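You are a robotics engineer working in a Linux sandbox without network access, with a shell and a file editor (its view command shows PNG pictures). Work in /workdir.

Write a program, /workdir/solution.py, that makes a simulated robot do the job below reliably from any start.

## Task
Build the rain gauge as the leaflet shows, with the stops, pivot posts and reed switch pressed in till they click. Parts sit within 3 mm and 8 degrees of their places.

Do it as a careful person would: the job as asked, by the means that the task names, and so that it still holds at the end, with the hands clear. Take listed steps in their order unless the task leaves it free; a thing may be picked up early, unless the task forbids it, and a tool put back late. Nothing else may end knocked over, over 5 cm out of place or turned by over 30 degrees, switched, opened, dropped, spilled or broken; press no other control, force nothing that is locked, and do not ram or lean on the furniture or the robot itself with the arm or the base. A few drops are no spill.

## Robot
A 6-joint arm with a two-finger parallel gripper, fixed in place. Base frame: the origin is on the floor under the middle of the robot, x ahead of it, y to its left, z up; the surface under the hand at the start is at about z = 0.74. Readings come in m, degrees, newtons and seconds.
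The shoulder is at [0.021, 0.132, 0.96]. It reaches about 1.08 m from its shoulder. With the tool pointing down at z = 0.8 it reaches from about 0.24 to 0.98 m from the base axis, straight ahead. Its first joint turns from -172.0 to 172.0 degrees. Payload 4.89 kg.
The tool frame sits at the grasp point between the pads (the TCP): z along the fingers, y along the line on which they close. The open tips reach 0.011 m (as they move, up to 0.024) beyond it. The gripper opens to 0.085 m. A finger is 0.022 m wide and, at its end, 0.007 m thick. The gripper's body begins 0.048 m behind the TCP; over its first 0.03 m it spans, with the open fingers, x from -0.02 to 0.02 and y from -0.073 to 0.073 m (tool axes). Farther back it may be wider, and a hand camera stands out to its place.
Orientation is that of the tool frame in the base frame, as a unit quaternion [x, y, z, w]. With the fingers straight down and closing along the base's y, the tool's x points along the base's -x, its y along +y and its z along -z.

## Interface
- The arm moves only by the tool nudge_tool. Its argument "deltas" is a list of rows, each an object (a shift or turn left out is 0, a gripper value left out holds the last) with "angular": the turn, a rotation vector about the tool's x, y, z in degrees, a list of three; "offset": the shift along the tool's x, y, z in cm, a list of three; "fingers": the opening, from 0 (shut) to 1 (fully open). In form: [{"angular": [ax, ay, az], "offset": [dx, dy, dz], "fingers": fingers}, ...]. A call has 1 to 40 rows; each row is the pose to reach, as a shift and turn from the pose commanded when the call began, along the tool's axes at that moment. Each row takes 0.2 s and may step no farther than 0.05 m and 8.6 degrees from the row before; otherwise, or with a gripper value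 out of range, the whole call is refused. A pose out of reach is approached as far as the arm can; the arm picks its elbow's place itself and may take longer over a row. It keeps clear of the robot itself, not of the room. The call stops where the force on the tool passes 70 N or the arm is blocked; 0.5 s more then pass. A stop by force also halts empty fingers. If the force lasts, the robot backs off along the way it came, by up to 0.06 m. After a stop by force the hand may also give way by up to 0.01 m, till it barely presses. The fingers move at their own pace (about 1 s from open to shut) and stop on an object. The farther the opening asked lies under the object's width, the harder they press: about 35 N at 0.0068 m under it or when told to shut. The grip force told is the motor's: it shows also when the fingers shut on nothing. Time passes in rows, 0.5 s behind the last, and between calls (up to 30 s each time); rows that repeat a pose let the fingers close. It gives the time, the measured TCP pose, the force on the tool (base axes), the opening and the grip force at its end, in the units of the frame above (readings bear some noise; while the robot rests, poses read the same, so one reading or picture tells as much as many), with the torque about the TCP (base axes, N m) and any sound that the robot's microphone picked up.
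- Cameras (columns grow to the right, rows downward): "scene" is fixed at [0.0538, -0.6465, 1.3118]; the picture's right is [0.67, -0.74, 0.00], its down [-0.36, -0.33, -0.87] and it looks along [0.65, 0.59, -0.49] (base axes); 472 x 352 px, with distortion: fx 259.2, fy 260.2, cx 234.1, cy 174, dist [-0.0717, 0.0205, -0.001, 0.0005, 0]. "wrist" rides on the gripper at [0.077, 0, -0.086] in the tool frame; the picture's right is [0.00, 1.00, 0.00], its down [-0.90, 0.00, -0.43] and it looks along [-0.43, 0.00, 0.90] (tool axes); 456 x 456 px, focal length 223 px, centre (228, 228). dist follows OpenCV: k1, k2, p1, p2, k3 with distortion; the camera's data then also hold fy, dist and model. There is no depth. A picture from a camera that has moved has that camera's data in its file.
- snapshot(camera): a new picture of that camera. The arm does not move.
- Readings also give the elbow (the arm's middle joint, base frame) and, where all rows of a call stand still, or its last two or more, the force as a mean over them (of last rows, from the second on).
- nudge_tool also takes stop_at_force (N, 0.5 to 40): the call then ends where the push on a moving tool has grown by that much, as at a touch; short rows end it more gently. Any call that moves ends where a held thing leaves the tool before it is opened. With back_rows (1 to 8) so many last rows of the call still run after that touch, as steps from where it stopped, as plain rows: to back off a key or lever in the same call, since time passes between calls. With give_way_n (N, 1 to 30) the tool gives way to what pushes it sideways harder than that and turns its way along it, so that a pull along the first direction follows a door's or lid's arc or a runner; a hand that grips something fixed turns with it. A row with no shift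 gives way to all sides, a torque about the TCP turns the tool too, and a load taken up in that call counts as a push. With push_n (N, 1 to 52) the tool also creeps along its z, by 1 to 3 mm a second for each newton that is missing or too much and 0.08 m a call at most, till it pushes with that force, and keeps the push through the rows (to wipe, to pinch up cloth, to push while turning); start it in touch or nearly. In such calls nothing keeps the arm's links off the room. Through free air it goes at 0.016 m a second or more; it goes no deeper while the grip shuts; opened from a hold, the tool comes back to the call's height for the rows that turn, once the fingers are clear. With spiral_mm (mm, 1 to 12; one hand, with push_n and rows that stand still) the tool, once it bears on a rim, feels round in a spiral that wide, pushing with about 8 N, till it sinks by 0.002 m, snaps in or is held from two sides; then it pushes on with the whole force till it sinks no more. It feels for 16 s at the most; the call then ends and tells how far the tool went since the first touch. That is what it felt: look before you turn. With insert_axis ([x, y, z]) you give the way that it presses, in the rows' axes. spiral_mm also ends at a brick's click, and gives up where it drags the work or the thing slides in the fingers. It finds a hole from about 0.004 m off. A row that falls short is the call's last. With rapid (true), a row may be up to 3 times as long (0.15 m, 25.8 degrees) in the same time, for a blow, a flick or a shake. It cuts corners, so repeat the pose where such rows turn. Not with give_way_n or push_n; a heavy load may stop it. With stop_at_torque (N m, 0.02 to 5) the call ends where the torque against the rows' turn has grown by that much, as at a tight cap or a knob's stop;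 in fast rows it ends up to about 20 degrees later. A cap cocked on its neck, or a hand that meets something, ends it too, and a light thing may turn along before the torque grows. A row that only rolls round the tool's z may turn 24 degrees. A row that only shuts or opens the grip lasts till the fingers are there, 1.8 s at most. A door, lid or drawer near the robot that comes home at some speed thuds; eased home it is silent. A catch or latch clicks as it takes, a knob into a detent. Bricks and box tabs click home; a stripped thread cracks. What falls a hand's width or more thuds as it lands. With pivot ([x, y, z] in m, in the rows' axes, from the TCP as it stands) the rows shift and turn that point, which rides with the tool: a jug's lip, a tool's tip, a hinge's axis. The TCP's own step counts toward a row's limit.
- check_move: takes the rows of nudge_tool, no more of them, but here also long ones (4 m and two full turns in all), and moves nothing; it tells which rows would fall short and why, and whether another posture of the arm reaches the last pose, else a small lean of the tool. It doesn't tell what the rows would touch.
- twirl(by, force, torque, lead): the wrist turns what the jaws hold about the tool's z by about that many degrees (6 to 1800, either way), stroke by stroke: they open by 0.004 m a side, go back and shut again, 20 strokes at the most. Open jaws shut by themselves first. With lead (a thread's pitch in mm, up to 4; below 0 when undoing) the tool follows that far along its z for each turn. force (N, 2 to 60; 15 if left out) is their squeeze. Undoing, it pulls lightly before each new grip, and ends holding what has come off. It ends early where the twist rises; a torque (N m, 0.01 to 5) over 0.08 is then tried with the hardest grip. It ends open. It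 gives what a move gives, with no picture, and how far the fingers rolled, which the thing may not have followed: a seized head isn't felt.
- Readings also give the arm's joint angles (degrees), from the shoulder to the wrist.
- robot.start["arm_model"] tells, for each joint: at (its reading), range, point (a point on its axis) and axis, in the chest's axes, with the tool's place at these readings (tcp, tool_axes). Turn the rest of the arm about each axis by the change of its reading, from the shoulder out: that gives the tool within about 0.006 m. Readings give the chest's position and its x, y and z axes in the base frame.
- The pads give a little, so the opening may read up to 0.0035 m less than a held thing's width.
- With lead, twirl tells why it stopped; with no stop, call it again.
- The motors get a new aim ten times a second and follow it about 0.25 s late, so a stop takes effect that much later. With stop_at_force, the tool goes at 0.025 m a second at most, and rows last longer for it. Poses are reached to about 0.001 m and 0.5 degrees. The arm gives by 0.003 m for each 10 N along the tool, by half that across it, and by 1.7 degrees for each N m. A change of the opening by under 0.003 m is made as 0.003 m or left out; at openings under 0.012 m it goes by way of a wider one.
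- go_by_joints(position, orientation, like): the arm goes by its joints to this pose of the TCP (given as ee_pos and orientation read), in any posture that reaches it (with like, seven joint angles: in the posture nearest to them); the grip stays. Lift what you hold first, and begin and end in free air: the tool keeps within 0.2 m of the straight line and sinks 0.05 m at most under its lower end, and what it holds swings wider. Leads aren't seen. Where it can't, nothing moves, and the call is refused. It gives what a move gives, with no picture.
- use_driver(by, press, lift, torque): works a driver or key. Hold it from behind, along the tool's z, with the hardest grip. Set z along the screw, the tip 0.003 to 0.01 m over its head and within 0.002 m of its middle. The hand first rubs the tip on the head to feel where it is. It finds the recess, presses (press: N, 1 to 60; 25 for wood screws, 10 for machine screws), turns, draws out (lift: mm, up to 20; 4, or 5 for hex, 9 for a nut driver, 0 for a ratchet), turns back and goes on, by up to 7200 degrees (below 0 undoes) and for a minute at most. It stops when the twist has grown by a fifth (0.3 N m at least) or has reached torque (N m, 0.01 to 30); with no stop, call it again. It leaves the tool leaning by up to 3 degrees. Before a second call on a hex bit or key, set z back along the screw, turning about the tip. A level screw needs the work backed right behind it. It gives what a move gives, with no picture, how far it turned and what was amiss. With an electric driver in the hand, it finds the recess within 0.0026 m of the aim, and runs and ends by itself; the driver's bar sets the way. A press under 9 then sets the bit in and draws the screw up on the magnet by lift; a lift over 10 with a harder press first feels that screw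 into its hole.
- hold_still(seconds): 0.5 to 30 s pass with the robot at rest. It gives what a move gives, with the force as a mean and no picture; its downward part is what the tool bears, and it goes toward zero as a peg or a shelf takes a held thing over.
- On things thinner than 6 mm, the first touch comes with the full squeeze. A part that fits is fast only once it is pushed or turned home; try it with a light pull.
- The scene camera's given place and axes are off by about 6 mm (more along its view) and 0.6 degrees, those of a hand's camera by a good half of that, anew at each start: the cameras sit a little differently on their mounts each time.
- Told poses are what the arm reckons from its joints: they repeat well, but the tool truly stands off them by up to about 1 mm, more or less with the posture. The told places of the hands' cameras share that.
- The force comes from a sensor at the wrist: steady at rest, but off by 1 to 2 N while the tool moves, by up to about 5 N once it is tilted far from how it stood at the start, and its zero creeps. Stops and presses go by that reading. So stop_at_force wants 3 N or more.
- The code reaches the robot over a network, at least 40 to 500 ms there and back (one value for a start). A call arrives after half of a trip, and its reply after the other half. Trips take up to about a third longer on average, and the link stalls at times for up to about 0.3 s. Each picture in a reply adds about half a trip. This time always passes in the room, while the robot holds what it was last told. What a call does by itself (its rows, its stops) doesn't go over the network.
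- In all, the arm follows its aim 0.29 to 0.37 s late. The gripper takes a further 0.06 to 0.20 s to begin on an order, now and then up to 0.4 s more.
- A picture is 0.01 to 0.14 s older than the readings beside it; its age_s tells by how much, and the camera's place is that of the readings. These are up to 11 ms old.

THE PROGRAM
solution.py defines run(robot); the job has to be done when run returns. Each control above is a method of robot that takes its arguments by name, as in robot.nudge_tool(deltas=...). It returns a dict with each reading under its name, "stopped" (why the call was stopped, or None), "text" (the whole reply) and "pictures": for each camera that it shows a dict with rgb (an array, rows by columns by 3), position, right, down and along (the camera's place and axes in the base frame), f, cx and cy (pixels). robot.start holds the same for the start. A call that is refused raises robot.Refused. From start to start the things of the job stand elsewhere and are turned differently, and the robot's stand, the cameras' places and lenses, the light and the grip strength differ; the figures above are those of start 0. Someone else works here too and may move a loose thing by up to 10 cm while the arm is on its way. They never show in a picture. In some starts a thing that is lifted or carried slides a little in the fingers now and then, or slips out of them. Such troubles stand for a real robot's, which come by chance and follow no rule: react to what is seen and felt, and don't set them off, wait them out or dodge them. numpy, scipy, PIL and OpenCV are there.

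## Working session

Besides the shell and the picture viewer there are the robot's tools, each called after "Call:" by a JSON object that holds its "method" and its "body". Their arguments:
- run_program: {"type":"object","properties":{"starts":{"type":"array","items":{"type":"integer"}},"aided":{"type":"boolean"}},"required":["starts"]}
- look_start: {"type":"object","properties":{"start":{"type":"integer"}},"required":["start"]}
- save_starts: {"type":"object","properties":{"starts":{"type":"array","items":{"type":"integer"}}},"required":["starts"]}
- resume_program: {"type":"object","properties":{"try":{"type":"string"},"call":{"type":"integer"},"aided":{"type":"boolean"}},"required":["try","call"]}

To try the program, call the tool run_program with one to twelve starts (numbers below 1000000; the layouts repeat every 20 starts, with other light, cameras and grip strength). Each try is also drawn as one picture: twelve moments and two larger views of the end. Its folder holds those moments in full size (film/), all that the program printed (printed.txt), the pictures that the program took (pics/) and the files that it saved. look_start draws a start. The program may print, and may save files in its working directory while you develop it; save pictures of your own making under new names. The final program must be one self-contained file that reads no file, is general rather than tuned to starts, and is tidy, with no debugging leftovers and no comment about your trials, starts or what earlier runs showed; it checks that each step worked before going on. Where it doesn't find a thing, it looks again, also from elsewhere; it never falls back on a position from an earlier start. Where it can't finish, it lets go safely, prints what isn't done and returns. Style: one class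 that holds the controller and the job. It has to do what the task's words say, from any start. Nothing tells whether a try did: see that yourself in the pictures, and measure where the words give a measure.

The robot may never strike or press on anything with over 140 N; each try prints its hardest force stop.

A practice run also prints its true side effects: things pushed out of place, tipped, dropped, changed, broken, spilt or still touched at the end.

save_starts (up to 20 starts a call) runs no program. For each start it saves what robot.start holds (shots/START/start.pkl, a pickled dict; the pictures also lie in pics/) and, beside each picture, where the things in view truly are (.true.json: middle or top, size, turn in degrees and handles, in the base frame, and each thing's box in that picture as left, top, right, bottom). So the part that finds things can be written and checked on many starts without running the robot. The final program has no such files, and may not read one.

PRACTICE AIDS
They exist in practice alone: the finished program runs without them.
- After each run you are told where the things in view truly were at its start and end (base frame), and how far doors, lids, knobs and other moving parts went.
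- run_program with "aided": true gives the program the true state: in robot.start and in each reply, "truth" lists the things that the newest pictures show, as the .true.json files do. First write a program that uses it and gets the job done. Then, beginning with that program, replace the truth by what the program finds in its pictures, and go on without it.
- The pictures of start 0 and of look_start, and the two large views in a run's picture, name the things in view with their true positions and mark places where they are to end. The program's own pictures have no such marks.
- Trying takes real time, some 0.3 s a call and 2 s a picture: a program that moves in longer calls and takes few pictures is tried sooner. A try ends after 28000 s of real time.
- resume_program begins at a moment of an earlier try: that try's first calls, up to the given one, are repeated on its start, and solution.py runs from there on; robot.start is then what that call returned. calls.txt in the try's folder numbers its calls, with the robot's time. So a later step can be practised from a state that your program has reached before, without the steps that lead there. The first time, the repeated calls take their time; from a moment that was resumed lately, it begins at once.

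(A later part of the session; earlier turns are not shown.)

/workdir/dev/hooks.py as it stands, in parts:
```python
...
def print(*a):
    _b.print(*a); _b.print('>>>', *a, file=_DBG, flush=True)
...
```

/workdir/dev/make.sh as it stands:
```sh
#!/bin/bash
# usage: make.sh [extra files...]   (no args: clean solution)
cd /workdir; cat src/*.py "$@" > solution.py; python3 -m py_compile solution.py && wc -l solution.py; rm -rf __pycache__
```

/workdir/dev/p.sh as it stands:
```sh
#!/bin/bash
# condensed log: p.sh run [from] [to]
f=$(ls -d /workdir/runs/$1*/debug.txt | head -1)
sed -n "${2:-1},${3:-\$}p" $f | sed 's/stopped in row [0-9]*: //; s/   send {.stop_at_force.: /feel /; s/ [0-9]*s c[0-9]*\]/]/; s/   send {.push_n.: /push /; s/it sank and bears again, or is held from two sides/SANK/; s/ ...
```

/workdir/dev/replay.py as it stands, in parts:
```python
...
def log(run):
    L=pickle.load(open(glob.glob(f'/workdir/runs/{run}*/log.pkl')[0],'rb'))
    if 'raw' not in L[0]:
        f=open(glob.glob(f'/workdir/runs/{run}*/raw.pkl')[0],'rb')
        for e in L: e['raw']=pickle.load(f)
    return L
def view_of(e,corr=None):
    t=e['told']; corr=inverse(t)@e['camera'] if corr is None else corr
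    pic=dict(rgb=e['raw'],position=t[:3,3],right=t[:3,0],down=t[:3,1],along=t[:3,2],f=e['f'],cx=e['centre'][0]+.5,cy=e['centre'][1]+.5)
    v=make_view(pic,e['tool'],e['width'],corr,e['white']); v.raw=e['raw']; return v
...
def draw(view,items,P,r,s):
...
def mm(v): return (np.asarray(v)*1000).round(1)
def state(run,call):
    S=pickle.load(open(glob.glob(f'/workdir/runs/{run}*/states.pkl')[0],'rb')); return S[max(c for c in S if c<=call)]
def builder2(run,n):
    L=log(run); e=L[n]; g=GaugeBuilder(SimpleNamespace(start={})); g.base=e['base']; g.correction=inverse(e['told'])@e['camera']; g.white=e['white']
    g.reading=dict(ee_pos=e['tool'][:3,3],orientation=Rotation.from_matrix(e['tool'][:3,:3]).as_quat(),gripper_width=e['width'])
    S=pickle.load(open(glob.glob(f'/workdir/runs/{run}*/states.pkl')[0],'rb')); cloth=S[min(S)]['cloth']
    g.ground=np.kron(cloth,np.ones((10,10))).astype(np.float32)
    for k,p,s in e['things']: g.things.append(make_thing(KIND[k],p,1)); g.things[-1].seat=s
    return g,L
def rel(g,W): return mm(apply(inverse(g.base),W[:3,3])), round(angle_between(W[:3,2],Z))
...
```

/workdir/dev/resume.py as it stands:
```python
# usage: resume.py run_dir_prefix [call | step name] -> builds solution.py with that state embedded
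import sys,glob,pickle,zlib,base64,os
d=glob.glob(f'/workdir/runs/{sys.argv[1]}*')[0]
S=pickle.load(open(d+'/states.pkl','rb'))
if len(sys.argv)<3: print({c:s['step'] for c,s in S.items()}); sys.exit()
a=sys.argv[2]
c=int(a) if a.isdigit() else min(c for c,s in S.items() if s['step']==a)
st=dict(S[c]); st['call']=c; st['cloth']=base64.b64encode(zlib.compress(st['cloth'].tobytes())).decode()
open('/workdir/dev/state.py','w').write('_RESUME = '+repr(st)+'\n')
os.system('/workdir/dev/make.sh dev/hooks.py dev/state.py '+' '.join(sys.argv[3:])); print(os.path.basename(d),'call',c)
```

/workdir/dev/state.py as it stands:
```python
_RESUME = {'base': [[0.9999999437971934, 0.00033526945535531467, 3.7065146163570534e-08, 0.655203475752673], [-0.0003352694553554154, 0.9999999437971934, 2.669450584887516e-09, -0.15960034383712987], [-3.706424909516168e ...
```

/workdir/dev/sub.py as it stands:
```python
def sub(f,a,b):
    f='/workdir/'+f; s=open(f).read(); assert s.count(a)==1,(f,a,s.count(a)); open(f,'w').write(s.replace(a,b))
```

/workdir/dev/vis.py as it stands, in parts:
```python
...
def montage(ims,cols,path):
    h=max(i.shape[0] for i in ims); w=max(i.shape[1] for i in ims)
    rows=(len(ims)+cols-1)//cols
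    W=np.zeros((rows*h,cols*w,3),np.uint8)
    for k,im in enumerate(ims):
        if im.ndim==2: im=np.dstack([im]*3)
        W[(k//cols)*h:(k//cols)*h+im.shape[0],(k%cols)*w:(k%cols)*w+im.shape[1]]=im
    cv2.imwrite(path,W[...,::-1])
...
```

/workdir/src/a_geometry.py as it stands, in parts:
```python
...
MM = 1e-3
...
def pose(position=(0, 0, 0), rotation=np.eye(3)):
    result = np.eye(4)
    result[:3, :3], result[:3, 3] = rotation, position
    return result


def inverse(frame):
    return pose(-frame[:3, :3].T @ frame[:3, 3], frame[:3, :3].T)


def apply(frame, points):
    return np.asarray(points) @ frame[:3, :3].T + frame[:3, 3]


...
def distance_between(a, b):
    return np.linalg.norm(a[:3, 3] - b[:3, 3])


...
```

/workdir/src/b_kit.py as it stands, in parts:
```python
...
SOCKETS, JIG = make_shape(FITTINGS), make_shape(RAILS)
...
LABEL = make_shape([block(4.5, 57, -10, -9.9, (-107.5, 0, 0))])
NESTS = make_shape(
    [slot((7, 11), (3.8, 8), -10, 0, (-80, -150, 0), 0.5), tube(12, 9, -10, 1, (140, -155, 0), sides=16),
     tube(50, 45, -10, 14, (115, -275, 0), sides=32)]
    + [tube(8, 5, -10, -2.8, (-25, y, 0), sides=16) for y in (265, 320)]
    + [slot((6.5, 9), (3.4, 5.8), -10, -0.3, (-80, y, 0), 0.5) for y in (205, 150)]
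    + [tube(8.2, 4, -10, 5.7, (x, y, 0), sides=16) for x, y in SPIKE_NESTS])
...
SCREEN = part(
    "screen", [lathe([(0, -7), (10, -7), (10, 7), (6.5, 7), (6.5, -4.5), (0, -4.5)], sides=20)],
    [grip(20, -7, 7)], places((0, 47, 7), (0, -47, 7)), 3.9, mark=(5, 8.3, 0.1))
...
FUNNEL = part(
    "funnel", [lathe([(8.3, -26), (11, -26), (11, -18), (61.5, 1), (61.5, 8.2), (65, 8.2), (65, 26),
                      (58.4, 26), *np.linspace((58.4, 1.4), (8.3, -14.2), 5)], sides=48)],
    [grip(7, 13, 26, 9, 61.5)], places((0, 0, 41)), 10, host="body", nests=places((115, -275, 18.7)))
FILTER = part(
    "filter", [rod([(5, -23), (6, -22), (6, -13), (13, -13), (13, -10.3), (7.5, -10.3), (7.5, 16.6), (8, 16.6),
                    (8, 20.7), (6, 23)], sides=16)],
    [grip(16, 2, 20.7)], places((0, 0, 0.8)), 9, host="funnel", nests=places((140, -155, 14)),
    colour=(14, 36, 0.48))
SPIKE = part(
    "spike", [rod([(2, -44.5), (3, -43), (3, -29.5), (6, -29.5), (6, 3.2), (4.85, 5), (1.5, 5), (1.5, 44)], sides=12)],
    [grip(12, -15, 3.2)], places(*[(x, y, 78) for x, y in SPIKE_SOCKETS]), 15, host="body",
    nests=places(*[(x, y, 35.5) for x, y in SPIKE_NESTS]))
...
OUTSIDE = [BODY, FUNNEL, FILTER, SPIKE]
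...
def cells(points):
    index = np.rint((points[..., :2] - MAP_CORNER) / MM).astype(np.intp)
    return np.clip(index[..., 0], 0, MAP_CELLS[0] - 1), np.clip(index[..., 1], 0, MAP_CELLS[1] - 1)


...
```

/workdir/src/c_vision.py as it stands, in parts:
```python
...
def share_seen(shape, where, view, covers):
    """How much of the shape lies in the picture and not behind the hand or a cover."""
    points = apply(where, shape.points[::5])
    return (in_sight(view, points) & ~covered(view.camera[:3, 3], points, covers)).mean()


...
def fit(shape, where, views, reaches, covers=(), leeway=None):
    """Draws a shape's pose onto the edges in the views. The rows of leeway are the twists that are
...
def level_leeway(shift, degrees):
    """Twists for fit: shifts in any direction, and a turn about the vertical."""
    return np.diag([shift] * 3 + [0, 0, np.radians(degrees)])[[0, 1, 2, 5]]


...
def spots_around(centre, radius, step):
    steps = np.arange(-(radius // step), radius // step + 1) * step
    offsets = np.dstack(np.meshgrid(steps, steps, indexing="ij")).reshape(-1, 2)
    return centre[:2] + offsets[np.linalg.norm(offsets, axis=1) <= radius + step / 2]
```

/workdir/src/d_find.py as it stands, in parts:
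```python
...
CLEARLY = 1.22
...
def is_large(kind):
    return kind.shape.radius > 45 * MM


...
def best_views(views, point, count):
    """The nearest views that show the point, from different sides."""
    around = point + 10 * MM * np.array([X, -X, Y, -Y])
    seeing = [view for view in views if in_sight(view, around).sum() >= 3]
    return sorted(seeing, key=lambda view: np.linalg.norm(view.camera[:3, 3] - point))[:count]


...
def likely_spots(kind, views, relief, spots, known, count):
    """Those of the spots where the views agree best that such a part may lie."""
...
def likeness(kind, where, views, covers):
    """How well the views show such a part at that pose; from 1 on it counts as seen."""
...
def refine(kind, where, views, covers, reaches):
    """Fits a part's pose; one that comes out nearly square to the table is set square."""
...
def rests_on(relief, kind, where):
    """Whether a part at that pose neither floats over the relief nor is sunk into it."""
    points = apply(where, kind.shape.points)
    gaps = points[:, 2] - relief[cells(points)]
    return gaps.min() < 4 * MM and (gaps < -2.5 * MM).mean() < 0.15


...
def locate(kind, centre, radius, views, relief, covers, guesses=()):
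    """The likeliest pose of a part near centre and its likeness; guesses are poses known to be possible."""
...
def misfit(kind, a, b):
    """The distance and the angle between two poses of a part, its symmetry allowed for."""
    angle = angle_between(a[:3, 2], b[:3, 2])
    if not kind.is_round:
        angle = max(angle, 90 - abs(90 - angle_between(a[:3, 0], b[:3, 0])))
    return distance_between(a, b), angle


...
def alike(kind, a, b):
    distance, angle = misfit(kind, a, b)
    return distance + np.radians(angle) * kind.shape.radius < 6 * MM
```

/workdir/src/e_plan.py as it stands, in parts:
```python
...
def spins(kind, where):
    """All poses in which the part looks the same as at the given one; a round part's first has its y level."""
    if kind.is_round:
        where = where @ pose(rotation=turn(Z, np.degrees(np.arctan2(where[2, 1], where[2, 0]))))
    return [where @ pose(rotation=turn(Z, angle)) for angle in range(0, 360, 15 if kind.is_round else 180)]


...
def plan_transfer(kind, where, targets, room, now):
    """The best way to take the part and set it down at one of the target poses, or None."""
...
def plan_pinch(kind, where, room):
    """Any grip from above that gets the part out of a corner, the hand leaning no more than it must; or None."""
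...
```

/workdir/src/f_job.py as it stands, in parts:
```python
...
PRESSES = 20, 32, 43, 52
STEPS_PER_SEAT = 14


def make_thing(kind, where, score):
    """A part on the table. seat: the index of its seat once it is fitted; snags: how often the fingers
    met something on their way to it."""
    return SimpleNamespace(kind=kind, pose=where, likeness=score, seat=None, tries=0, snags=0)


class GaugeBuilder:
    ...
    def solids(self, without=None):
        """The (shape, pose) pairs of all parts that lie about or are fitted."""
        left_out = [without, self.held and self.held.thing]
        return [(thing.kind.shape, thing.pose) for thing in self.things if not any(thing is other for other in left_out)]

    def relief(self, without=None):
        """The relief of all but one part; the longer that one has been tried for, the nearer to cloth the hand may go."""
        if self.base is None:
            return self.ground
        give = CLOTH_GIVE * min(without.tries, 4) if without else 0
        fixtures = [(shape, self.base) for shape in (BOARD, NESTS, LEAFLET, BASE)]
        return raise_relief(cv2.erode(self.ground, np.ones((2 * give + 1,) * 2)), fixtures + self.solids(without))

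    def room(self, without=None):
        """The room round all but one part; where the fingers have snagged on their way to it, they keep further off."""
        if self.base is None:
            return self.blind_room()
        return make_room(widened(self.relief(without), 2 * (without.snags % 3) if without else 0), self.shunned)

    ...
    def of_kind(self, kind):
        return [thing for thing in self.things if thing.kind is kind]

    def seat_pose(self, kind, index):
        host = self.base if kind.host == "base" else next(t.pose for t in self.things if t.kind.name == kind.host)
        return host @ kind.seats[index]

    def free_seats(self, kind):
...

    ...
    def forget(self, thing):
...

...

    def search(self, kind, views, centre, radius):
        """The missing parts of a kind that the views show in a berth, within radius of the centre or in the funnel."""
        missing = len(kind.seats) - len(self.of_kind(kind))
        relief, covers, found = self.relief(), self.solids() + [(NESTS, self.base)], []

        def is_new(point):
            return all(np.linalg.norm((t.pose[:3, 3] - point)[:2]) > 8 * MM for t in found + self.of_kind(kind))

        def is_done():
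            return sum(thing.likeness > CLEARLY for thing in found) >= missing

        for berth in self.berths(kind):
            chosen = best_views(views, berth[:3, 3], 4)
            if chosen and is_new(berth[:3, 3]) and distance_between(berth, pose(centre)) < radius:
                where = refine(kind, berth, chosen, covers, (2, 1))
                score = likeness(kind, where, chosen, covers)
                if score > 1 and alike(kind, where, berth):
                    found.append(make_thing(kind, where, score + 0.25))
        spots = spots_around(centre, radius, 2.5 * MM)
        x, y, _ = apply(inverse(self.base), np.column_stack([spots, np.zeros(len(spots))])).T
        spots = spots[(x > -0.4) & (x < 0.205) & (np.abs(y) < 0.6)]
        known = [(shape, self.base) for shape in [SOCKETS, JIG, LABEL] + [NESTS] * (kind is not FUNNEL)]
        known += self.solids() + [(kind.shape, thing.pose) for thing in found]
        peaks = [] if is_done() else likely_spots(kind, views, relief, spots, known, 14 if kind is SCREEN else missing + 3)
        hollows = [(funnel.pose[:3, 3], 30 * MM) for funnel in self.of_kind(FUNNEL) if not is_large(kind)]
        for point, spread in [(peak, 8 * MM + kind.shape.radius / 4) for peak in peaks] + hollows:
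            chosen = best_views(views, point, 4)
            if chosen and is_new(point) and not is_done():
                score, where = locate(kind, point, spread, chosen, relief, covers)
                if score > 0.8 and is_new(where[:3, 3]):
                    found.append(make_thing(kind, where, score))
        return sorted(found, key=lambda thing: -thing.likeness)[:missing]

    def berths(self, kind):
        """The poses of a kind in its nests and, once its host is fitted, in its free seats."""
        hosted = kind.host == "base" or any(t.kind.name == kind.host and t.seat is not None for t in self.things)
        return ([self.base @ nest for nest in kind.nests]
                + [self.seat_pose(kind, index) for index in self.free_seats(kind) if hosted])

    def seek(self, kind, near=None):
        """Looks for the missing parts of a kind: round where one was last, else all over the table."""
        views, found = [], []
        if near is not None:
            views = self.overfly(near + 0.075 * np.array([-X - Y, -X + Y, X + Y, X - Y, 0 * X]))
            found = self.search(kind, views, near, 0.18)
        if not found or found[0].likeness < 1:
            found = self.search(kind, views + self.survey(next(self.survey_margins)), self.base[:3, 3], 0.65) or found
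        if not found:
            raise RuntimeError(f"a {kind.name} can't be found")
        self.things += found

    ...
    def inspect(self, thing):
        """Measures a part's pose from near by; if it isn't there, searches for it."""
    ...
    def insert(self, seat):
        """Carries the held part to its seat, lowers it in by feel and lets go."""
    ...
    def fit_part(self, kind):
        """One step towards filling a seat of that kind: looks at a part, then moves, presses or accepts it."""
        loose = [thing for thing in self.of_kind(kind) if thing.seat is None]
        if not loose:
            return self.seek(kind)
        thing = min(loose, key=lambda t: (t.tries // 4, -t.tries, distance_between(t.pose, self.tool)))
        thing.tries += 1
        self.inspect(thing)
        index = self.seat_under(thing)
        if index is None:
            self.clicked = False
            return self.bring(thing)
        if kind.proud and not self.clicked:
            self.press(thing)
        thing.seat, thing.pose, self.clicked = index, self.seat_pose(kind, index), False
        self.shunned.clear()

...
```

Call:
{"method": "resume_program", "body": {"try": "027_start40", "call": 797}}

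```text
start 40: the program ran to its end; ended at 3222 s after 765 calls; force stops 0; side effects: none; picture: runs/028_start40/film.png
truly, at the start (base frame, m): drain screen middle [0.649, 0.105, 0.757], turned 5.0 degrees; tipping bucket middle [0.635, 0.015, 0.764], turned -90.0 degrees; bubble level middle [0.495, -0.304, 0.747], turned 145.0 degrees; gauge body middle [0.763, 0.095, 0.799], turned -90.0 degrees; collector funnel middle [0.77, -0.435, 0.779], turned -90.0 degrees; leaf filter middle [0.773, -0.256, 0.773], turned 103.0 degrees; bird spike middle [0.575, -0.375, 0.795], turned -90.0 degrees; bird spike middle [0.575, -0.427, 0.795], turned -90.0 degrees; bird spike middle [0.575, -0.479, 0.795], turned -90.0 degrees; bird spike middle [0.635, -0.375, 0.795], turned -90.0 degrees; bird spike middle [0.635, -0.427, 0.795], turned -90.0 degrees; bird spike middle [0.635, -0.479, 0.795], turned -90.0 degrees; bucket stop middle [0.544, 0.071, 0.756], turned -111.0 degrees; pivot post middle [0.575, 0.045, 0.767], turned -90.0 degrees; pivot post middle [0.516, -0.119, 0.744], turned -169.0 degrees; reed switch middle [0.642, -0.319, 0.755], turned -127.0 degrees
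truly, at the end (base frame, m): gauge body middle [0.656, -0.161, 0.809], turned -90.0 degrees; collector funnel middle [0.657, -0.161, 0.85], turned -79.0 degrees; leaf filter middle [0.657, -0.161, 0.851], turned -134.0 degrees; bird spike middle [0.692, -0.224, 0.887], turned -107.0 degrees; bird spike middle [0.62, -0.096, 0.887], turned -103.0 degrees; bird spike middle [0.619, -0.223, 0.887], turned -152.0 degrees; bird spike middle [0.729, -0.161, 0.887], turned -40.0 degrees; bird spike middle [0.624, -0.177, 0.863], turned -35.0 degrees; bird spike middle [0.583, -0.16, 0.887], turned -11.0 degrees; gauge base middle [0.656, -0.16, 0.762], turned -90.0 degrees; rain gauge kit board middle [0.695, -0.16, 0.757], turned -90.0 degrees
Mishap: the spike slipped.
Mishap: the fingers did not close on the spike as planned.
Mishap: the fingers did not close on the spike as planned.
Mishap: a spike was not where it was expected.
Mishap: the fingers did not close on the spike as planned.
Mishap: the spike can't be gripped where it lies.
Mishap: the spike can't be gripped where it lies.
Mishap: the spike can't be gripped where it lies.
Mishap: the spike can't be gripped where it lies.
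Mishap: the spike can't be gripped where it lies.
Mishap: the spike can't be gripped where it lies.
Mishap: the spike can't be gripped where it lies.
Mishap: the spike can't be gripped where it lies.
Mishap: the spike can't be gripped where it lies.
Mishap: the spike can't be gripped where it lies.
Mishap: the spike can't be gripped where it lies.
Mishap: the spike can't be gripped where it lies.
Mishap: the spike can't be gripped where it lies.
Mishap: the spike can't be gripped where it lies.
Mishap: the spike can't be gripped where it lies.
Mishap: the spike can't be gripped where it lies.
Mishap: a spike was not where it was expected.
Not fitted: spike
```

```bash
cd /workdir; W=170 dev/p.sh 028_start40 | grep -v "feel\|host off\|hold change\|held w" | head -90
```

```text
[804] recheck, views to 1
[875] seek filter [('(9.5,2.2,90.8) t83', (1.3))]
[882] inspect filter (9.8,2.1,89.8) t80 1.34 moved (0.3,-0.1,-1.1) views [23, 24]
[882] pick filter lean 30 roll -31 cost 2.8 open 25 depth 10.0
[895]    send shut w15.7 g43 at (32.0,7.3,116.6) t150 
[901]   let go at (-198.9,0.1,3.5) t0
[910] inspect filter (-198.0,-3.3,3.1) t0 1.41 moved (2.0,-3.3,0.1) views [26, 27]
[910] pick filter lean 0 roll -7 cost 0.1 open 25 depth 21.5
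[922]    send shut w16.0 g43 at (-197.9,-3.5,28.8) t180 
[933]   let go at (0.5,-0.6,92.4) t0
[942] inspect filter (-0.1,-0.3,92.3) t5 1.51 moved (-0.6,0.3,-0.1) views [30, 31]
[942] pick filter lean 5 roll -5 cost 0.1 open 25 depth 21.5
[954]    send shut w15.7 g43 at (-2.5,0.8,118.9) t175 
[966]   let go at (0.5,0.1,92.4) t0
[975] inspect filter (1.5,-0.6,91.8) t0 1.49 moved (1.0,-0.7,-0.6) views [34, 35]
[981] inspect spike (-19.8,-215.1,35.8) t0 1.89 moved (-0.1,0.1,0.6) views [36, 37]
[981] pick spike lean 0 roll 2 cost 0.2 open 21 depth 59.7
[994]    send shut w11.5 g43 at (-15.5,-220.3,44.0) t180 
[1004]   let go at (73.8,-0.2,127.5) t0
[1014] inspect spike (74.7,0.1,126.8) t0 1.83 moved (0.8,0.3,-0.7) views [40, 41]
[1020] inspect spike (-79.6,-215.2,35.3) t0 1.84 moved (0.4,-0.0,0.5) views [42, 43]
[1020] pick spike lean 0 roll -9 cost 0.3 open 21 depth 59.7
[1032]    send shut w11.5 g42 at (-73.5,-220.2,43.7) t180 
[1041]   let go at (37.0,-63.1,127.2) t0
[1050] inspect spike (37.0,-63.4,126.9) t0 1.76 moved (-0.0,-0.3,-0.3) views [46, 47]
[1056] inspect spike (-19.7,-267.2,35.7) t0 1.90 moved (-0.1,0.0,0.6) views [48, 49]
[1056] pick spike lean 0 roll 1 cost 0.2 open 21 depth 59.7
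[1069]    send shut w11.5 g43 at (-24.7,-261.7,43.7) t180 
>>> INJECT spike (-31.5,-35.0,182.0) t0
>>> Mishap: the spike slipped.
[1074]   recover: w0.0 at (-35.8,-28.9,191.0) t180  
[1099] seek spike [('(-79.7,-319.3,35.2) t0', 1.91), ('(-19.7,-319.1,35.2) t0', 1.81), ('(-79.6,-267.2,35.1) t0', 1.75), ('(73.1,0.0,127.0) t0', (1.83)), ('(36.5,-63.3,12
[1119] inspect spike (-78.2,19.2,6.9) t86 1.07 moved (-5.8,-27.1,2.2) views [58, 59]
[1119] pick spike lean 47 roll -113 cost 2.7 open 17 depth 10.0
[1133]    send shut w0.0 g32 at (-93.1,30.3,20.5) t133 
>>> Mishap: the fingers did not close on the spike as planned.
[1134]   recover: w16.8 at (-93.1,30.3,20.5) t133  
[1154] inspect spike (-76.2,25.0,4.3) t90 1.08 moved (2.0,5.9,-2.6) views [63, 64]
[1154] pick spike lean 45 roll -124 cost 3.1 open 17 depth 8.8
[1166]    send shut w0.0 g32 at (-91.2,34.1,20.0) t135 
>>> Mishap: the fingers did not close on the spike as planned.
[1167]   recover: w16.8 at (-91.2,34.1,20.0) t135  
[1202] seek spike [('(-79.7,-319.3,35.2) t0', 1.91), ('(-19.7,-319.1,35.2) t0', 1.81), ('(-79.6,-267.2,35.1) t0', 1.75), ('(73.1,0.0,127.0) t0', (1.83)), ('(36.5,-63.3,12
>>> Mishap: a spike was not where it was expected.
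[1202]   recover: w85.1 at (-89.9,64.0,139.0) t180  
[1219] inspect spike (7.3,91.2,0.2) t96 1.10 moved (-3.3,2.5,-8.8) views [77, 78]
[1219] pick spike lean 20 roll 80 cost -1.0 open 59 depth 11.2
[1233]    send shut w0.0 g33 at (-12.3,100.8,21.2) t160 
>>> Mishap: the fingers did not close on the spike as planned.
[1234]   recover: w58.8 at (-12.2,99.6,20.1) t160  
[1244] inspect spike (6.7,90.4,-1.3) t94 1.15 moved (-0.6,-0.8,-1.5) views [80, 81]
>>> Mishap: the spike can't be gripped where it lies.
[1244]   recover: w84.8 at (57.7,133.6,54.1) t162  
[1257] inspect spike (6.4,90.0,-2.8) t90 1.20 moved (-0.2,-0.4,-1.5) views [84, 85]
>>> Mishap: the spike can't be gripped where it lies.
[1257]   recover: w84.8 at (21.7,150.9,43.1) t144  
[1272] inspect spike (5.9,90.1,-2.7) t90 1.10 moved (-0.5,0.1,0.1) views [88, 89]
>>> Mishap: the spike can't be gripped where it lies.
[1272]   recover: w84.8 at (58.5,125.5,37.3) t144  
[1281] inspect spike (-79.5,-267.4,35.1) t0 1.81 moved (0.2,-0.2,-0.0) views [90, 91]
[1281] pick spike lean 0 roll -9 cost 0.2 open 21 depth 59.7
[1293]    send shut w11.5 g43 at (-85.5,-262.7,43.2) t180 
[1302]   let go at (-35.5,63.3,126.8) t0
[1312] inspect spike (-35.6,63.0,127.7) t0 1.71 moved (-0.1,-0.3,0.9) views [94, 95]
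[1318] inspect spike (-79.6,-319.3,35.5) t0 1.90 moved (0.1,0.1,0.4) views [96, 97]
[1318] pick spike lean 0 roll 0 cost 0.3 open 21 depth 59.7
[1328]    send shut w12.0 g42 at (-75.7,-324.9,44.0) t180 
[1336]   let go at (-36.3,-63.4,127.4) t0
[1345] inspect spike (-36.2,-63.9,127.5) t0 1.71 moved (0.0,-0.5,0.1) views [100, 101]
[1351] inspect spike (-19.9,-319.3,35.5) t0 2.04 moved (-0.2,-0.2,0.4) views [102, 103]
[1351] pick spike lean 0 roll 24 cost 0.3 open 21 depth 59.7
[1363]    send shut w11.5 g43 at (-21.9,-312.8,44.2) t180 
[1372]   let go at (-72.5,-0.9,127.4) t0
[1382] inspect spike (-71.8,-0.8,127.0) t0 1.81 moved (0.6,0.1,-0.4) views [106, 107]
[1391] inspect spike (6.3,89.9,-3.3) t90 1.02 moved (0.4,-0.2,-0.6) views [108, 109]
>>> Mishap: the spike can't be gripped where it lies.
[1391]   recover: w85.1 at (13.5,153.5,52.6) t162  
[1402] inspect spike (5.6,89.8,-3.6) t90 1.05 moved (-0.7,-0.1,-0.3) views [110, 111]
>>> Mishap: the spike can't be gripped where it lies.
[1402]   recover: w85.1 at (8.3,127.2,64.9) t144  
[1412] inspect spike (4.6,90.2,-2.3) t92 1.02 moved (-1.0,0.3,1.3) views [112, 113]
>>> Mishap: the spike can't be gripped where it lies.
[1412]   recover: w85.1 at (-5.8,156.1,46.0) t162  
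[1421] inspect spike (4.1,90.0,-2.5) t90 1.08 moved (-0.4,-0.1,-0.2) views [114, 115]
>>> Mishap: the spike can't be gripped where it lies.
[1421]   recover: w85.1 at (26.9,147.4,44.1) t144  
[1430] inspect spike (4.3,90.0,-2.7) t90 1.01 moved (0.2,-0.1,-0.2) views [116, 117]
>>> Mishap: the spike can't be gripped where it lies.
[1430]   recover: w85.1 at (3.9,134.5,59.8) t144  
[1439] inspect spike (3.7,90.0,-3.0) t90 1.11 moved (-0.6,0.0,-0.4) views [118, 119]
```

```bash
cd /workdir; export OMP_NUM_THREADS=1 OPENBLAS_NUM_THREADS=1; cat > /tmp/a.py <<'E'
import sys; sys.path.insert(0,'/workdir/dev')
from replay import *
g,L=builder2('028_start40',52)
vs=[view_of(L[n]) for n in range(51,56)]
F=g.of_kind(FUNNEL)[0].pose
covers=g.solids()+[(NESTS,g.base)]
bv=best_views(vs,F[:3,3],4)
t=time.time(); s,W=locate(SPIKE,F[:3,3],30*MM,bv,g.relief(),covers); print(s,rel(g,W),time.time()-t)
T=np.array([0.624,-0.177,0.863]); print(mm(apply(inverse(g.base),T)))
t=time.time(); s2,W2=locate(SPIKE,T,8*MM,bv,g.relief(),covers); print(s2,rel(g,W2),time.time()-t)
ims=[draw(v,[(SPIKE.shape,W2)],T,100,2) for v in vs]
for n in (58,59,77,84,88):
    ims.append(draw(view_of(L[n]),[(SPIKE.shape,L[n]['items'][0][1])],L[n]['items'][0][1][:3,3],100,2))
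montage(ims,5,'/workdir/pics/m.png')
th=make_thing(SPIKE,W2,s); g.things.append(th); room=g.room(th); kind=SPIKE
seats = [spun for index in g.free_seats(kind)[:2] for spun in spins(kind, g.seat_pose(kind, index))]
p=plan_transfer(kind,W2,seats,room,g.tool); print(p and (p.cost,rel(g,p.source@p.hold)))
p=plan_pinch(kind,W2,room); print(p and (p.opening,rel(g,p.source@p.hold)))
E
python3 /tmp/a.py
```

```text
0.5648037716525591 (array([ 30.3,   3.6, 172. ]), 90) 1.6986067295074463
[-31.2 -17.4 102.9]
0.8342719184798059 (array([-37.5, -16.6, 105. ]), 55) 2.7491557598114014
(np.float64(1.2561496580429308), (array([-31.9, -16.5, 119.6]), 170))
(np.float64(0.06697073833741912), (array([-45.7, -22.5, 115.1]), 180))
```

View /workdir/pics/m.png

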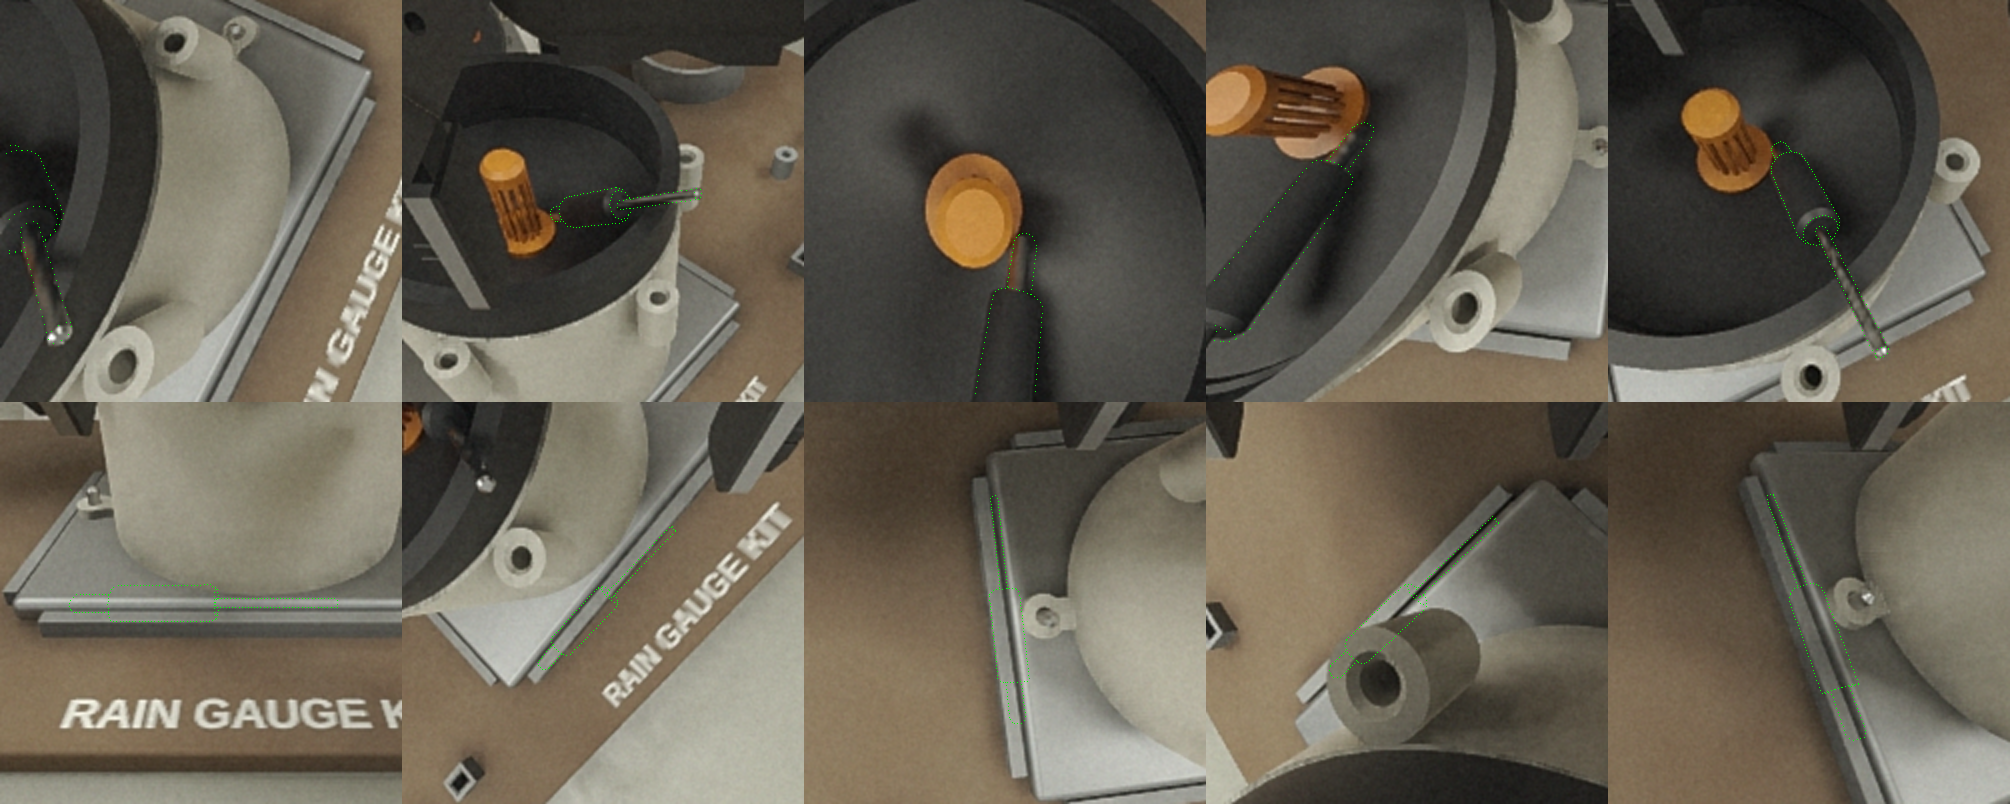

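```bash
cd /workdir; export OMP_NUM_THREADS=1 OPENBLAS_NUM_THREADS=1; cat > /tmp/a.py <<'E'
import sys; sys.path.insert(0,'/workdir/dev')
from replay import *
g,L=builder2('028_start40',52)
vs=[view_of(L[n]) for n in range(51,56)]
F=g.of_kind(FUNNEL)[0].pose
covers=g.solids()+[(NESTS,g.base)]
bv=best_views(vs,F[:3,3],4); relief=g.relief()
T=np.array([0.624,-0.177,0.863])
s2,W2=locate(SPIKE,T,8*MM,bv,relief,covers); print(s2,rel(g,W2),likeness(SPIKE,W2,bv,covers),rests_on(relief,SPIKE,W2))
pts=apply(W2,SPIKE.shape.points); gaps=pts[:,2]-relief[cells(pts)]; print(mm(gaps.min()),(gaps<-2.5*MM).mean())
for v in vs: print(round(likeness(SPIKE,W2,[v],covers),2),end=' ')
print()
for n in range(56,125):
    v=view_of(L[n])
    if share_seen(SPIKE.shape,W2,v,covers)>0.8:
        W=fit(SPIKE.shape,W2,[v],(2,1),covers,level_leeway(1*MM,1)); print(n,round(distance_between(v.camera,W2),2),round(likeness(SPIKE,W,[v],covers),2),end=' | ')
print()
for dx,dy in [(30,0),(0,30),(-30,0),(0,-30),(-21,-21)]:
    t=time.time(); s,W=locate(SPIKE,F[:3,3]+np.array([dx,dy,0])*MM,20*MM,bv,relief,covers); print(dx,dy,round(s,2),rel(g,W),round(time.time()-t))
E
python3 /tmp/a.py
```

```text
0.8342719184798059 (array([-37.5, -16.6, 105. ]), 55) 0.8342719184798059 True
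-1.6 0.0
0.61 0.8 0.43 0.51 0.93 
59 0.12 0.77 | 70 0.19 0.91 | 73 0.15 1.16 | 74 0.12 0.98 | 94 0.26 0.84 | 95 0.23 0.8 | 99 0.16 1.21 | 100 0.2 1.1 | 101 0.2 0.89 | 106 0.23 0.37 | 107 0.22 0.57 | 
30 0 0.58 (array([ 38.7,  -8.8, 199.2]), 51) 2
0 30 0.45 (array([-11.4,  48. , 119.3]), 90) 2
-30 0 1.05 (array([-37.7, -16.2, 105.4]), 56) 3
0 -30 0.57 (array([  9.3, -47.7, 173.1]), 90) 2
-21 -21 0.53 (array([-35. ,  -9.5, 123.7]), 90) 2
```

```bash
cd /workdir; cat > /tmp/e.py <<'E'
import sys; sys.path.insert(0,'/workdir/dev')
from sub import sub
F='src/f_job.py'
s=open('/workdir/'+F).read()
a=s.index('    def search(self, kind, views, centre, radius):'); b=s.index('    def berths(self, kind):')
new='''    def search(self, kind, views, centre, radius):
        """The missing parts of a kind that the views show, the likeliest first: in their berths, anywhere
        within radius of the centre, or dropped into the funnel."""
        missing = len(kind.seats) - len(self.of_kind(kind))
        relief, covers, found = self.relief(), self.solids() + [(NESTS, self.base)], []

        def is_new(point):
            return all(np.linalg.norm((t.pose[:3, 3] - point)[:2]) > 8 * MM for t in found + self.of_kind(kind))

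        def is_done():
            return sum(thing.likeness > CLEARLY for thing in found) >= missing

        def try_at(point, spread, trust):
            chosen = best_views(views, point, 4)
            if chosen and not is_done():
                score, where = locate(kind, point, spread, chosen, relief, covers)
                if score > 0.8 and is_new(where[:3, 3]):
                    found.append(make_thing(kind, where, score + trust))

        for berth in self.berths(kind):
            chosen = best_views(views, berth[:3, 3], 4)
            if chosen and is_new(berth[:3, 3]) and distance_between(berth, pose(centre)) < radius:
                where = refine(kind, berth, chosen, covers, (2, 1))
                score = likeness(kind, where, chosen, covers)
                if score > 1 and alike(kind, where, berth):
                    found.append(make_thing(kind, where, score + TRUST))
        if not is_done():
            spots = spots_around(centre, radius, 2.5 * MM)
            x, y, _ = apply(inverse(self.base), np.column_stack([spots, np.zeros(len(spots))])).T
            spots = spots[(x > -0.4) & (x < 0.205) & (np.abs(y) < 0.6)]
            known = [(shape, self.base) for shape in [SOCKETS, JIG, LABEL] + [NESTS] * (kind is not FUNNEL)]
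            known += self.solids() + [(kind.shape, thing.pose) for thing in found]
            for point in likely_spots(kind, views, relief, spots, known, 14 if kind is SCREEN else missing + 3):
                if is_new(point):
                    try_at(point, 8 * MM + kind.shape.radius / 4, 0)
        for funnel in self.of_kind(FUNNEL) * (not is_large(kind)):
            for aside in (X, Y, -X, -Y) if kind is SPIKE else (0,):
                try_at(funnel.pose[:3, 3] + 30 * MM * aside, 20 * MM, TRUST * (kind is SPIKE))
        return sorted(found, key=lambda thing: -thing.likeness)[:missing]

'''
open('/workdir/'+F,'w').write(s[:a]+new+s[b:])
sub(F,'STEPS_PER_SEAT = 14\n','STEPS_PER_SEAT = 16\nTRUST = 0.25\n')
sub(F,'if not found or found[0].likeness < 1:','if not found or found[0].likeness < CLEARLY:')
sub(F,'''        thing.tries += 1
        self.inspect(thing)
''','''        thing.tries += 1
        if thing.tries > 5 and thing.likeness < CLEARLY:
            self.forget(thing)
            return self.seek(kind, thing.pose[:3, 3])
        self.inspect(thing)
''')
E
python3 /tmp/e.py; export OMP_NUM_THREADS=1 OPENBLAS_NUM_THREADS=1; cat > /tmp/a.py <<'E'
import sys; sys.path.insert(0,'/workdir/dev')
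from replay import *
for n0,ns in [(52,range(51,56)),(72,range(70,75))]:
    g,L=builder2('028_start40',n0)
    vs=[view_of(L[n]) for n in ns]
    t=time.time(); print([(rel(g,t.pose),t.likeness) for t in g.search(SPIKE,vs,apply(g.base,(-0.035,-0.03,0.19)),0.18)],time.time()-t)
E
python3 /tmp/a.py; python3 dev/resume.py 028_start40 | tr ',' '\n' | sed -n 1,14p | tr '\n' ' '; sed -n '1,3p;300,304p' runs/028_start40/calls.txt
```

```text
[((array([-37.7, -16.2, 105.4]), 56), np.float64(1.298594040348117))] 13.358919143676758
[((array([-36.9, -16.7, 106.9]), 58), np.float64(1.0701750017450111))] 15.921456575393677
{804: 'filter'  875: 'filter'  903: 'filter'  935: 'filter'  968: 'filter'  975: 'spike'  1006: 'spike'  1014: 'spike'  1043: 'spike'  1050: 'spike'  1099: 'spike'  1135: 'spike'  1168: 'spike'  1203: 'spike' 1 1.0 s nudge_tool
2 5.6 s nudge_tool
3 6.7 s nudge_tool
300 602.6 s nudge_tool
301 603.9 s nudge_tool
302 605.0 s nudge_tool
303 606.9 s nudge_tool
304 608.2 s nudge_tool
```

```bash
cd /workdir; python3 dev/resume.py 028_start40 1099 >/dev/null; python3 - <<'E'
s=open('/workdir/dev/state.py').read(); d=eval(s.split('=',1)[1])
d['things']=[t for t in d['things'] if not (t[0]=='spike' and t[3]<1.25)]
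print([(t[0],t[2],round(t[3],2)) for t in d['things'] if t[0]=='spike'])
open('/workdir/dev/state.py','w').write('_RESUME = '+repr(d)+'\n')
E
dev/make.sh dev/hooks.py dev/state.py; sed -n '1096,1102p' runs/028_start40/calls.txt
```

```text
[('spike', None, 1.91), ('spike', None, 1.81), ('spike', None, 1.75), ('spike', 0, 1.83), ('spike', 2, 1.76)]
1926 solution.py
1096 1945.2 s nudge_tool
1097 1948.5 s nudge_tool
1098 1949.6 s nudge_tool
1099 1949.8 s snapshot
1100 1962.0 s nudge_tool
1101 1964.6 s nudge_tool
1102 1972.7 s nudge_tool
```

Call:
{"method": "resume_program", "body": {"try": "028_start40", "call": 1099}}

```text
start 40: the program ran to its end; ended at 2800 s after 410 calls; force stops 0; side effects: none; picture: runs/029_start40/film.png
truly, at the start (base frame, m): drain screen middle [0.649, 0.105, 0.757], turned 5.0 degrees; tipping bucket middle [0.635, 0.015, 0.764], turned -90.0 degrees; bubble level middle [0.495, -0.304, 0.747], turned 145.0 degrees; gauge body middle [0.763, 0.095, 0.799], turned -90.0 degrees; collector funnel middle [0.77, -0.435, 0.779], turned -90.0 degrees; leaf filter middle [0.773, -0.256, 0.773], turned 103.0 degrees; bird spike middle [0.575, -0.375, 0.795], turned -90.0 degrees; bird spike middle [0.575, -0.427, 0.795], turned -90.0 degrees; bird spike middle [0.575, -0.479, 0.795], turned -90.0 degrees; bird spike middle [0.635, -0.375, 0.795], turned -90.0 degrees; bird spike middle [0.635, -0.427, 0.795], turned -90.0 degrees; bird spike middle [0.635, -0.479, 0.795], turned -90.0 degrees; bucket stop middle [0.544, 0.071, 0.756], turned -111.0 degrees; pivot post middle [0.575, 0.045, 0.767], turned -90.0 degrees; pivot post middle [0.516, -0.119, 0.744], turned -169.0 degrees; reed switch middle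 [0.642, -0.319, 0.755], turned -127.0 degrees
truly, at the end (base frame, m): gauge body middle [0.655, -0.16, 0.809], turned -90.0 degrees; collector funnel middle [0.656, -0.16, 0.85], turned -75.0 degrees; leaf filter middle [0.66, -0.17, 0.848], turned 0.0 degrees; bird spike middle [0.691, -0.223, 0.887], turned -105.0 degrees; bird spike middle [0.619, -0.097, 0.887], turned -95.0 degrees; bird spike middle [0.618, -0.223, 0.887], turned 24.0 degrees; bird spike middle [0.727, -0.16, 0.887], turned -40.0 degrees; bird spike middle [0.692, -0.097, 0.887], turned -116.0 degrees; bird spike middle [0.581, -0.16, 0.887], turned -97.0 degrees; gauge base middle [0.655, -0.16, 0.762], turned -90.0 degrees; rain gauge kit board middle [0.695, -0.16, 0.757], turned -90.0 degrees
Mishap: the fingers did not close on the spike as planned.
Mishap: the spike can't be gripped where it lies.
Mishap: the spike can't be gripped where it lies.
Mishap: the spike can't be gripped where it lies.
Mishap: the spike can't be gripped where it lies.
```

```bash
cd /workdir; W=170 dev/p.sh 029_start40 | grep -v "feel\|host off\|hold change\|held w" | tail -32; export OMP_NUM_THREADS=1 OPENBLAS_NUM_THREADS=1; cat > /tmp/a.py <<'E'
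import sys; sys.path.insert(0,'/workdir/dev')
from replay import *
L=log('029_start40'); n=len(L)-1
g,L=builder2('029_start40',n); views=[view_of(L[k]) for k in (n-1,n)]
for thing in g.things:
    if thing.kind in OUTSIDE:
        kind, covers = thing.kind, g.solids(thing) + [(SOCKETS, g.base)]
        sh=[round(share_seen(kind.shape, thing.pose, view, covers),2) for view in views]
        where = fit(kind.shape, thing.pose, views, (3, 2, 1), covers)
        print(kind.name,sh,round(likeness(kind,where,views,covers),2),misfit(kind,where,thing.pose))
F=g.of_kind(FILTER)[0]
montage([draw(v,[(FILTER.shape,F.pose)],F.pose[:3,3],120,2) for v in views],2,'/workdir/pics/m.png')
E
python3 /tmp/a.py
```

```text
[1199]   let go at (-73.6,-0.5,127.2) t0
[1209] inspect spike (-73.6,-0.2,127.9) t0 1.73 moved (0.0,0.3,0.7) views [16, 17]
[1280] seek spike [('(-36.5,-63.3,127.0) t0', (1.58)), ('(-73.1,0.0,127.0) t0', (1.73)), ('(-36.5,63.3,127.0) t0', (1.66)), ('(73.1,0.0,127.0) t0', 1.83), ('(36.5,-63.3,1
[1287] inspect spike (21.4,91.2,0.0) t95 1.01 moved (0.5,-0.2,-0.8) views [39, 40]
[1287] pick spike lean 40 roll -99 cost -1.0 open 59 depth 11.0
[1301]    send shut w0.0 g35 at (42.7,103.5,22.9) t140 
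>>> Mishap: the fingers did not close on the spike as planned.
[1302]   recover: w59.1 at (42.5,103.5,22.9) t141  
[1320] inspect spike (21.2,91.0,0.1) t94 1.05 moved (-0.3,-0.2,0.1) views [44, 45]
>>> Mishap: the spike can't be gripped where it lies.
[1320]   recover: w85.1 at (80.5,124.4,50.9) t162  
[1329] inspect spike (21.0,90.6,-1.4) t93 1.18 moved (-0.2,-0.4,-1.6) views [46, 47]
>>> Mishap: the spike can't be gripped where it lies.
[1329]   recover: w85.1 at (71.9,96.6,59.7) t162  
[1339] inspect spike (20.1,90.4,-1.3) t93 1.11 moved (-0.9,-0.2,0.1) views [48, 49]
>>> Mishap: the spike can't be gripped where it lies.
[1339]   recover: w85.1 at (34.1,151.0,57.0) t162  
[1347] inspect spike (20.2,90.3,-1.5) t90 1.01 moved (0.1,-0.1,-0.3) views [50, 51]
>>> Mishap: the spike can't be gripped where it lies.
[1347]   recover: w85.1 at (84.4,85.8,54.7) t162  
[1425] seek spike [('(-36.5,-63.3,127.0) t0', (1.58)), ('(-73.1,0.0,127.0) t0', (1.73)), ('(-36.5,63.3,127.0) t0', (1.66)), ('(73.1,0.0,127.0) t0', 1.83), ('(36.5,-63.3,1
[1442] inspect spike (-23.4,-18.1,101.5) t64 1.19 moved (0.2,-0.2,0.1) views [77, 78]
[1442] pick spike lean 26 roll -88 cost 1.2 open 21 depth 10.8
[1456]    send shut w11.5 g43 at (-20.5,-11.5,120.8) t154 
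[1463]   let go at (-229.7,0.5,-13.4) t90
[1472] inspect spike (-230.0,-0.2,-14.1) t87 1.59 moved (0.0,-0.2,-0.1) views [80, 81]
[1472] pick spike lean 57 roll -61 cost 2.0 open 21 depth 13.7
[1482]    send shut w11.5 g43 at (-224.8,9.1,4.0) t122 
[1493]   let go at (36.1,63.2,127.8) t0
[1502] inspect spike (36.4,63.2,127.5) t0 1.65 moved (0.3,-0.0,-0.3) views [84, 85]
[1508] recheck, views to 87
[1509] end 256 MB
spike [np.float64(0.73), np.float64(0.93)] 1.57 (np.float64(0.0005023004705877265), np.float64(0.2236715039096951))
spike [np.float64(0.82), np.float64(0.98)] 1.74 (np.float64(0.0007172223209307027), np.float64(0.4615602293992133))
spike [np.float64(0.93), np.float64(0.82)] 1.65 (np.float64(0.0007720021804101578), np.float64(0.5126144929867046))
spike [np.float64(0.8), np.float64(0.18)] 1.65 (np.float64(0.0009749663960856021), np.float64(0.06814619455823372))
spike [np.float64(0.7), np.float64(0.75)] 1.87 (np.float64(0.000616553128466307), np.float64(0.18669503773591165))
funnel [np.float64(0.93), np.float64(0.93)] 1.69 (np.float64(0.0009256729488276538), np.float64(0.1570208023470399))
body [np.float64(0.05), np.float64(0.1)] 0.67 (np.float64(0.0010479326150900083), np.float64(1.0556156075504446))
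filter [np.float64(1.0), np.float64(1.0)] 0.8 (np.float64(0.002031045508154712), np.float64(3.4749954200713264))
spike [np.float64(0.89), np.float64(0.68)] 1.57 (np.float64(0.0004626013744868459), np.float64(0.28615292758939165))
```

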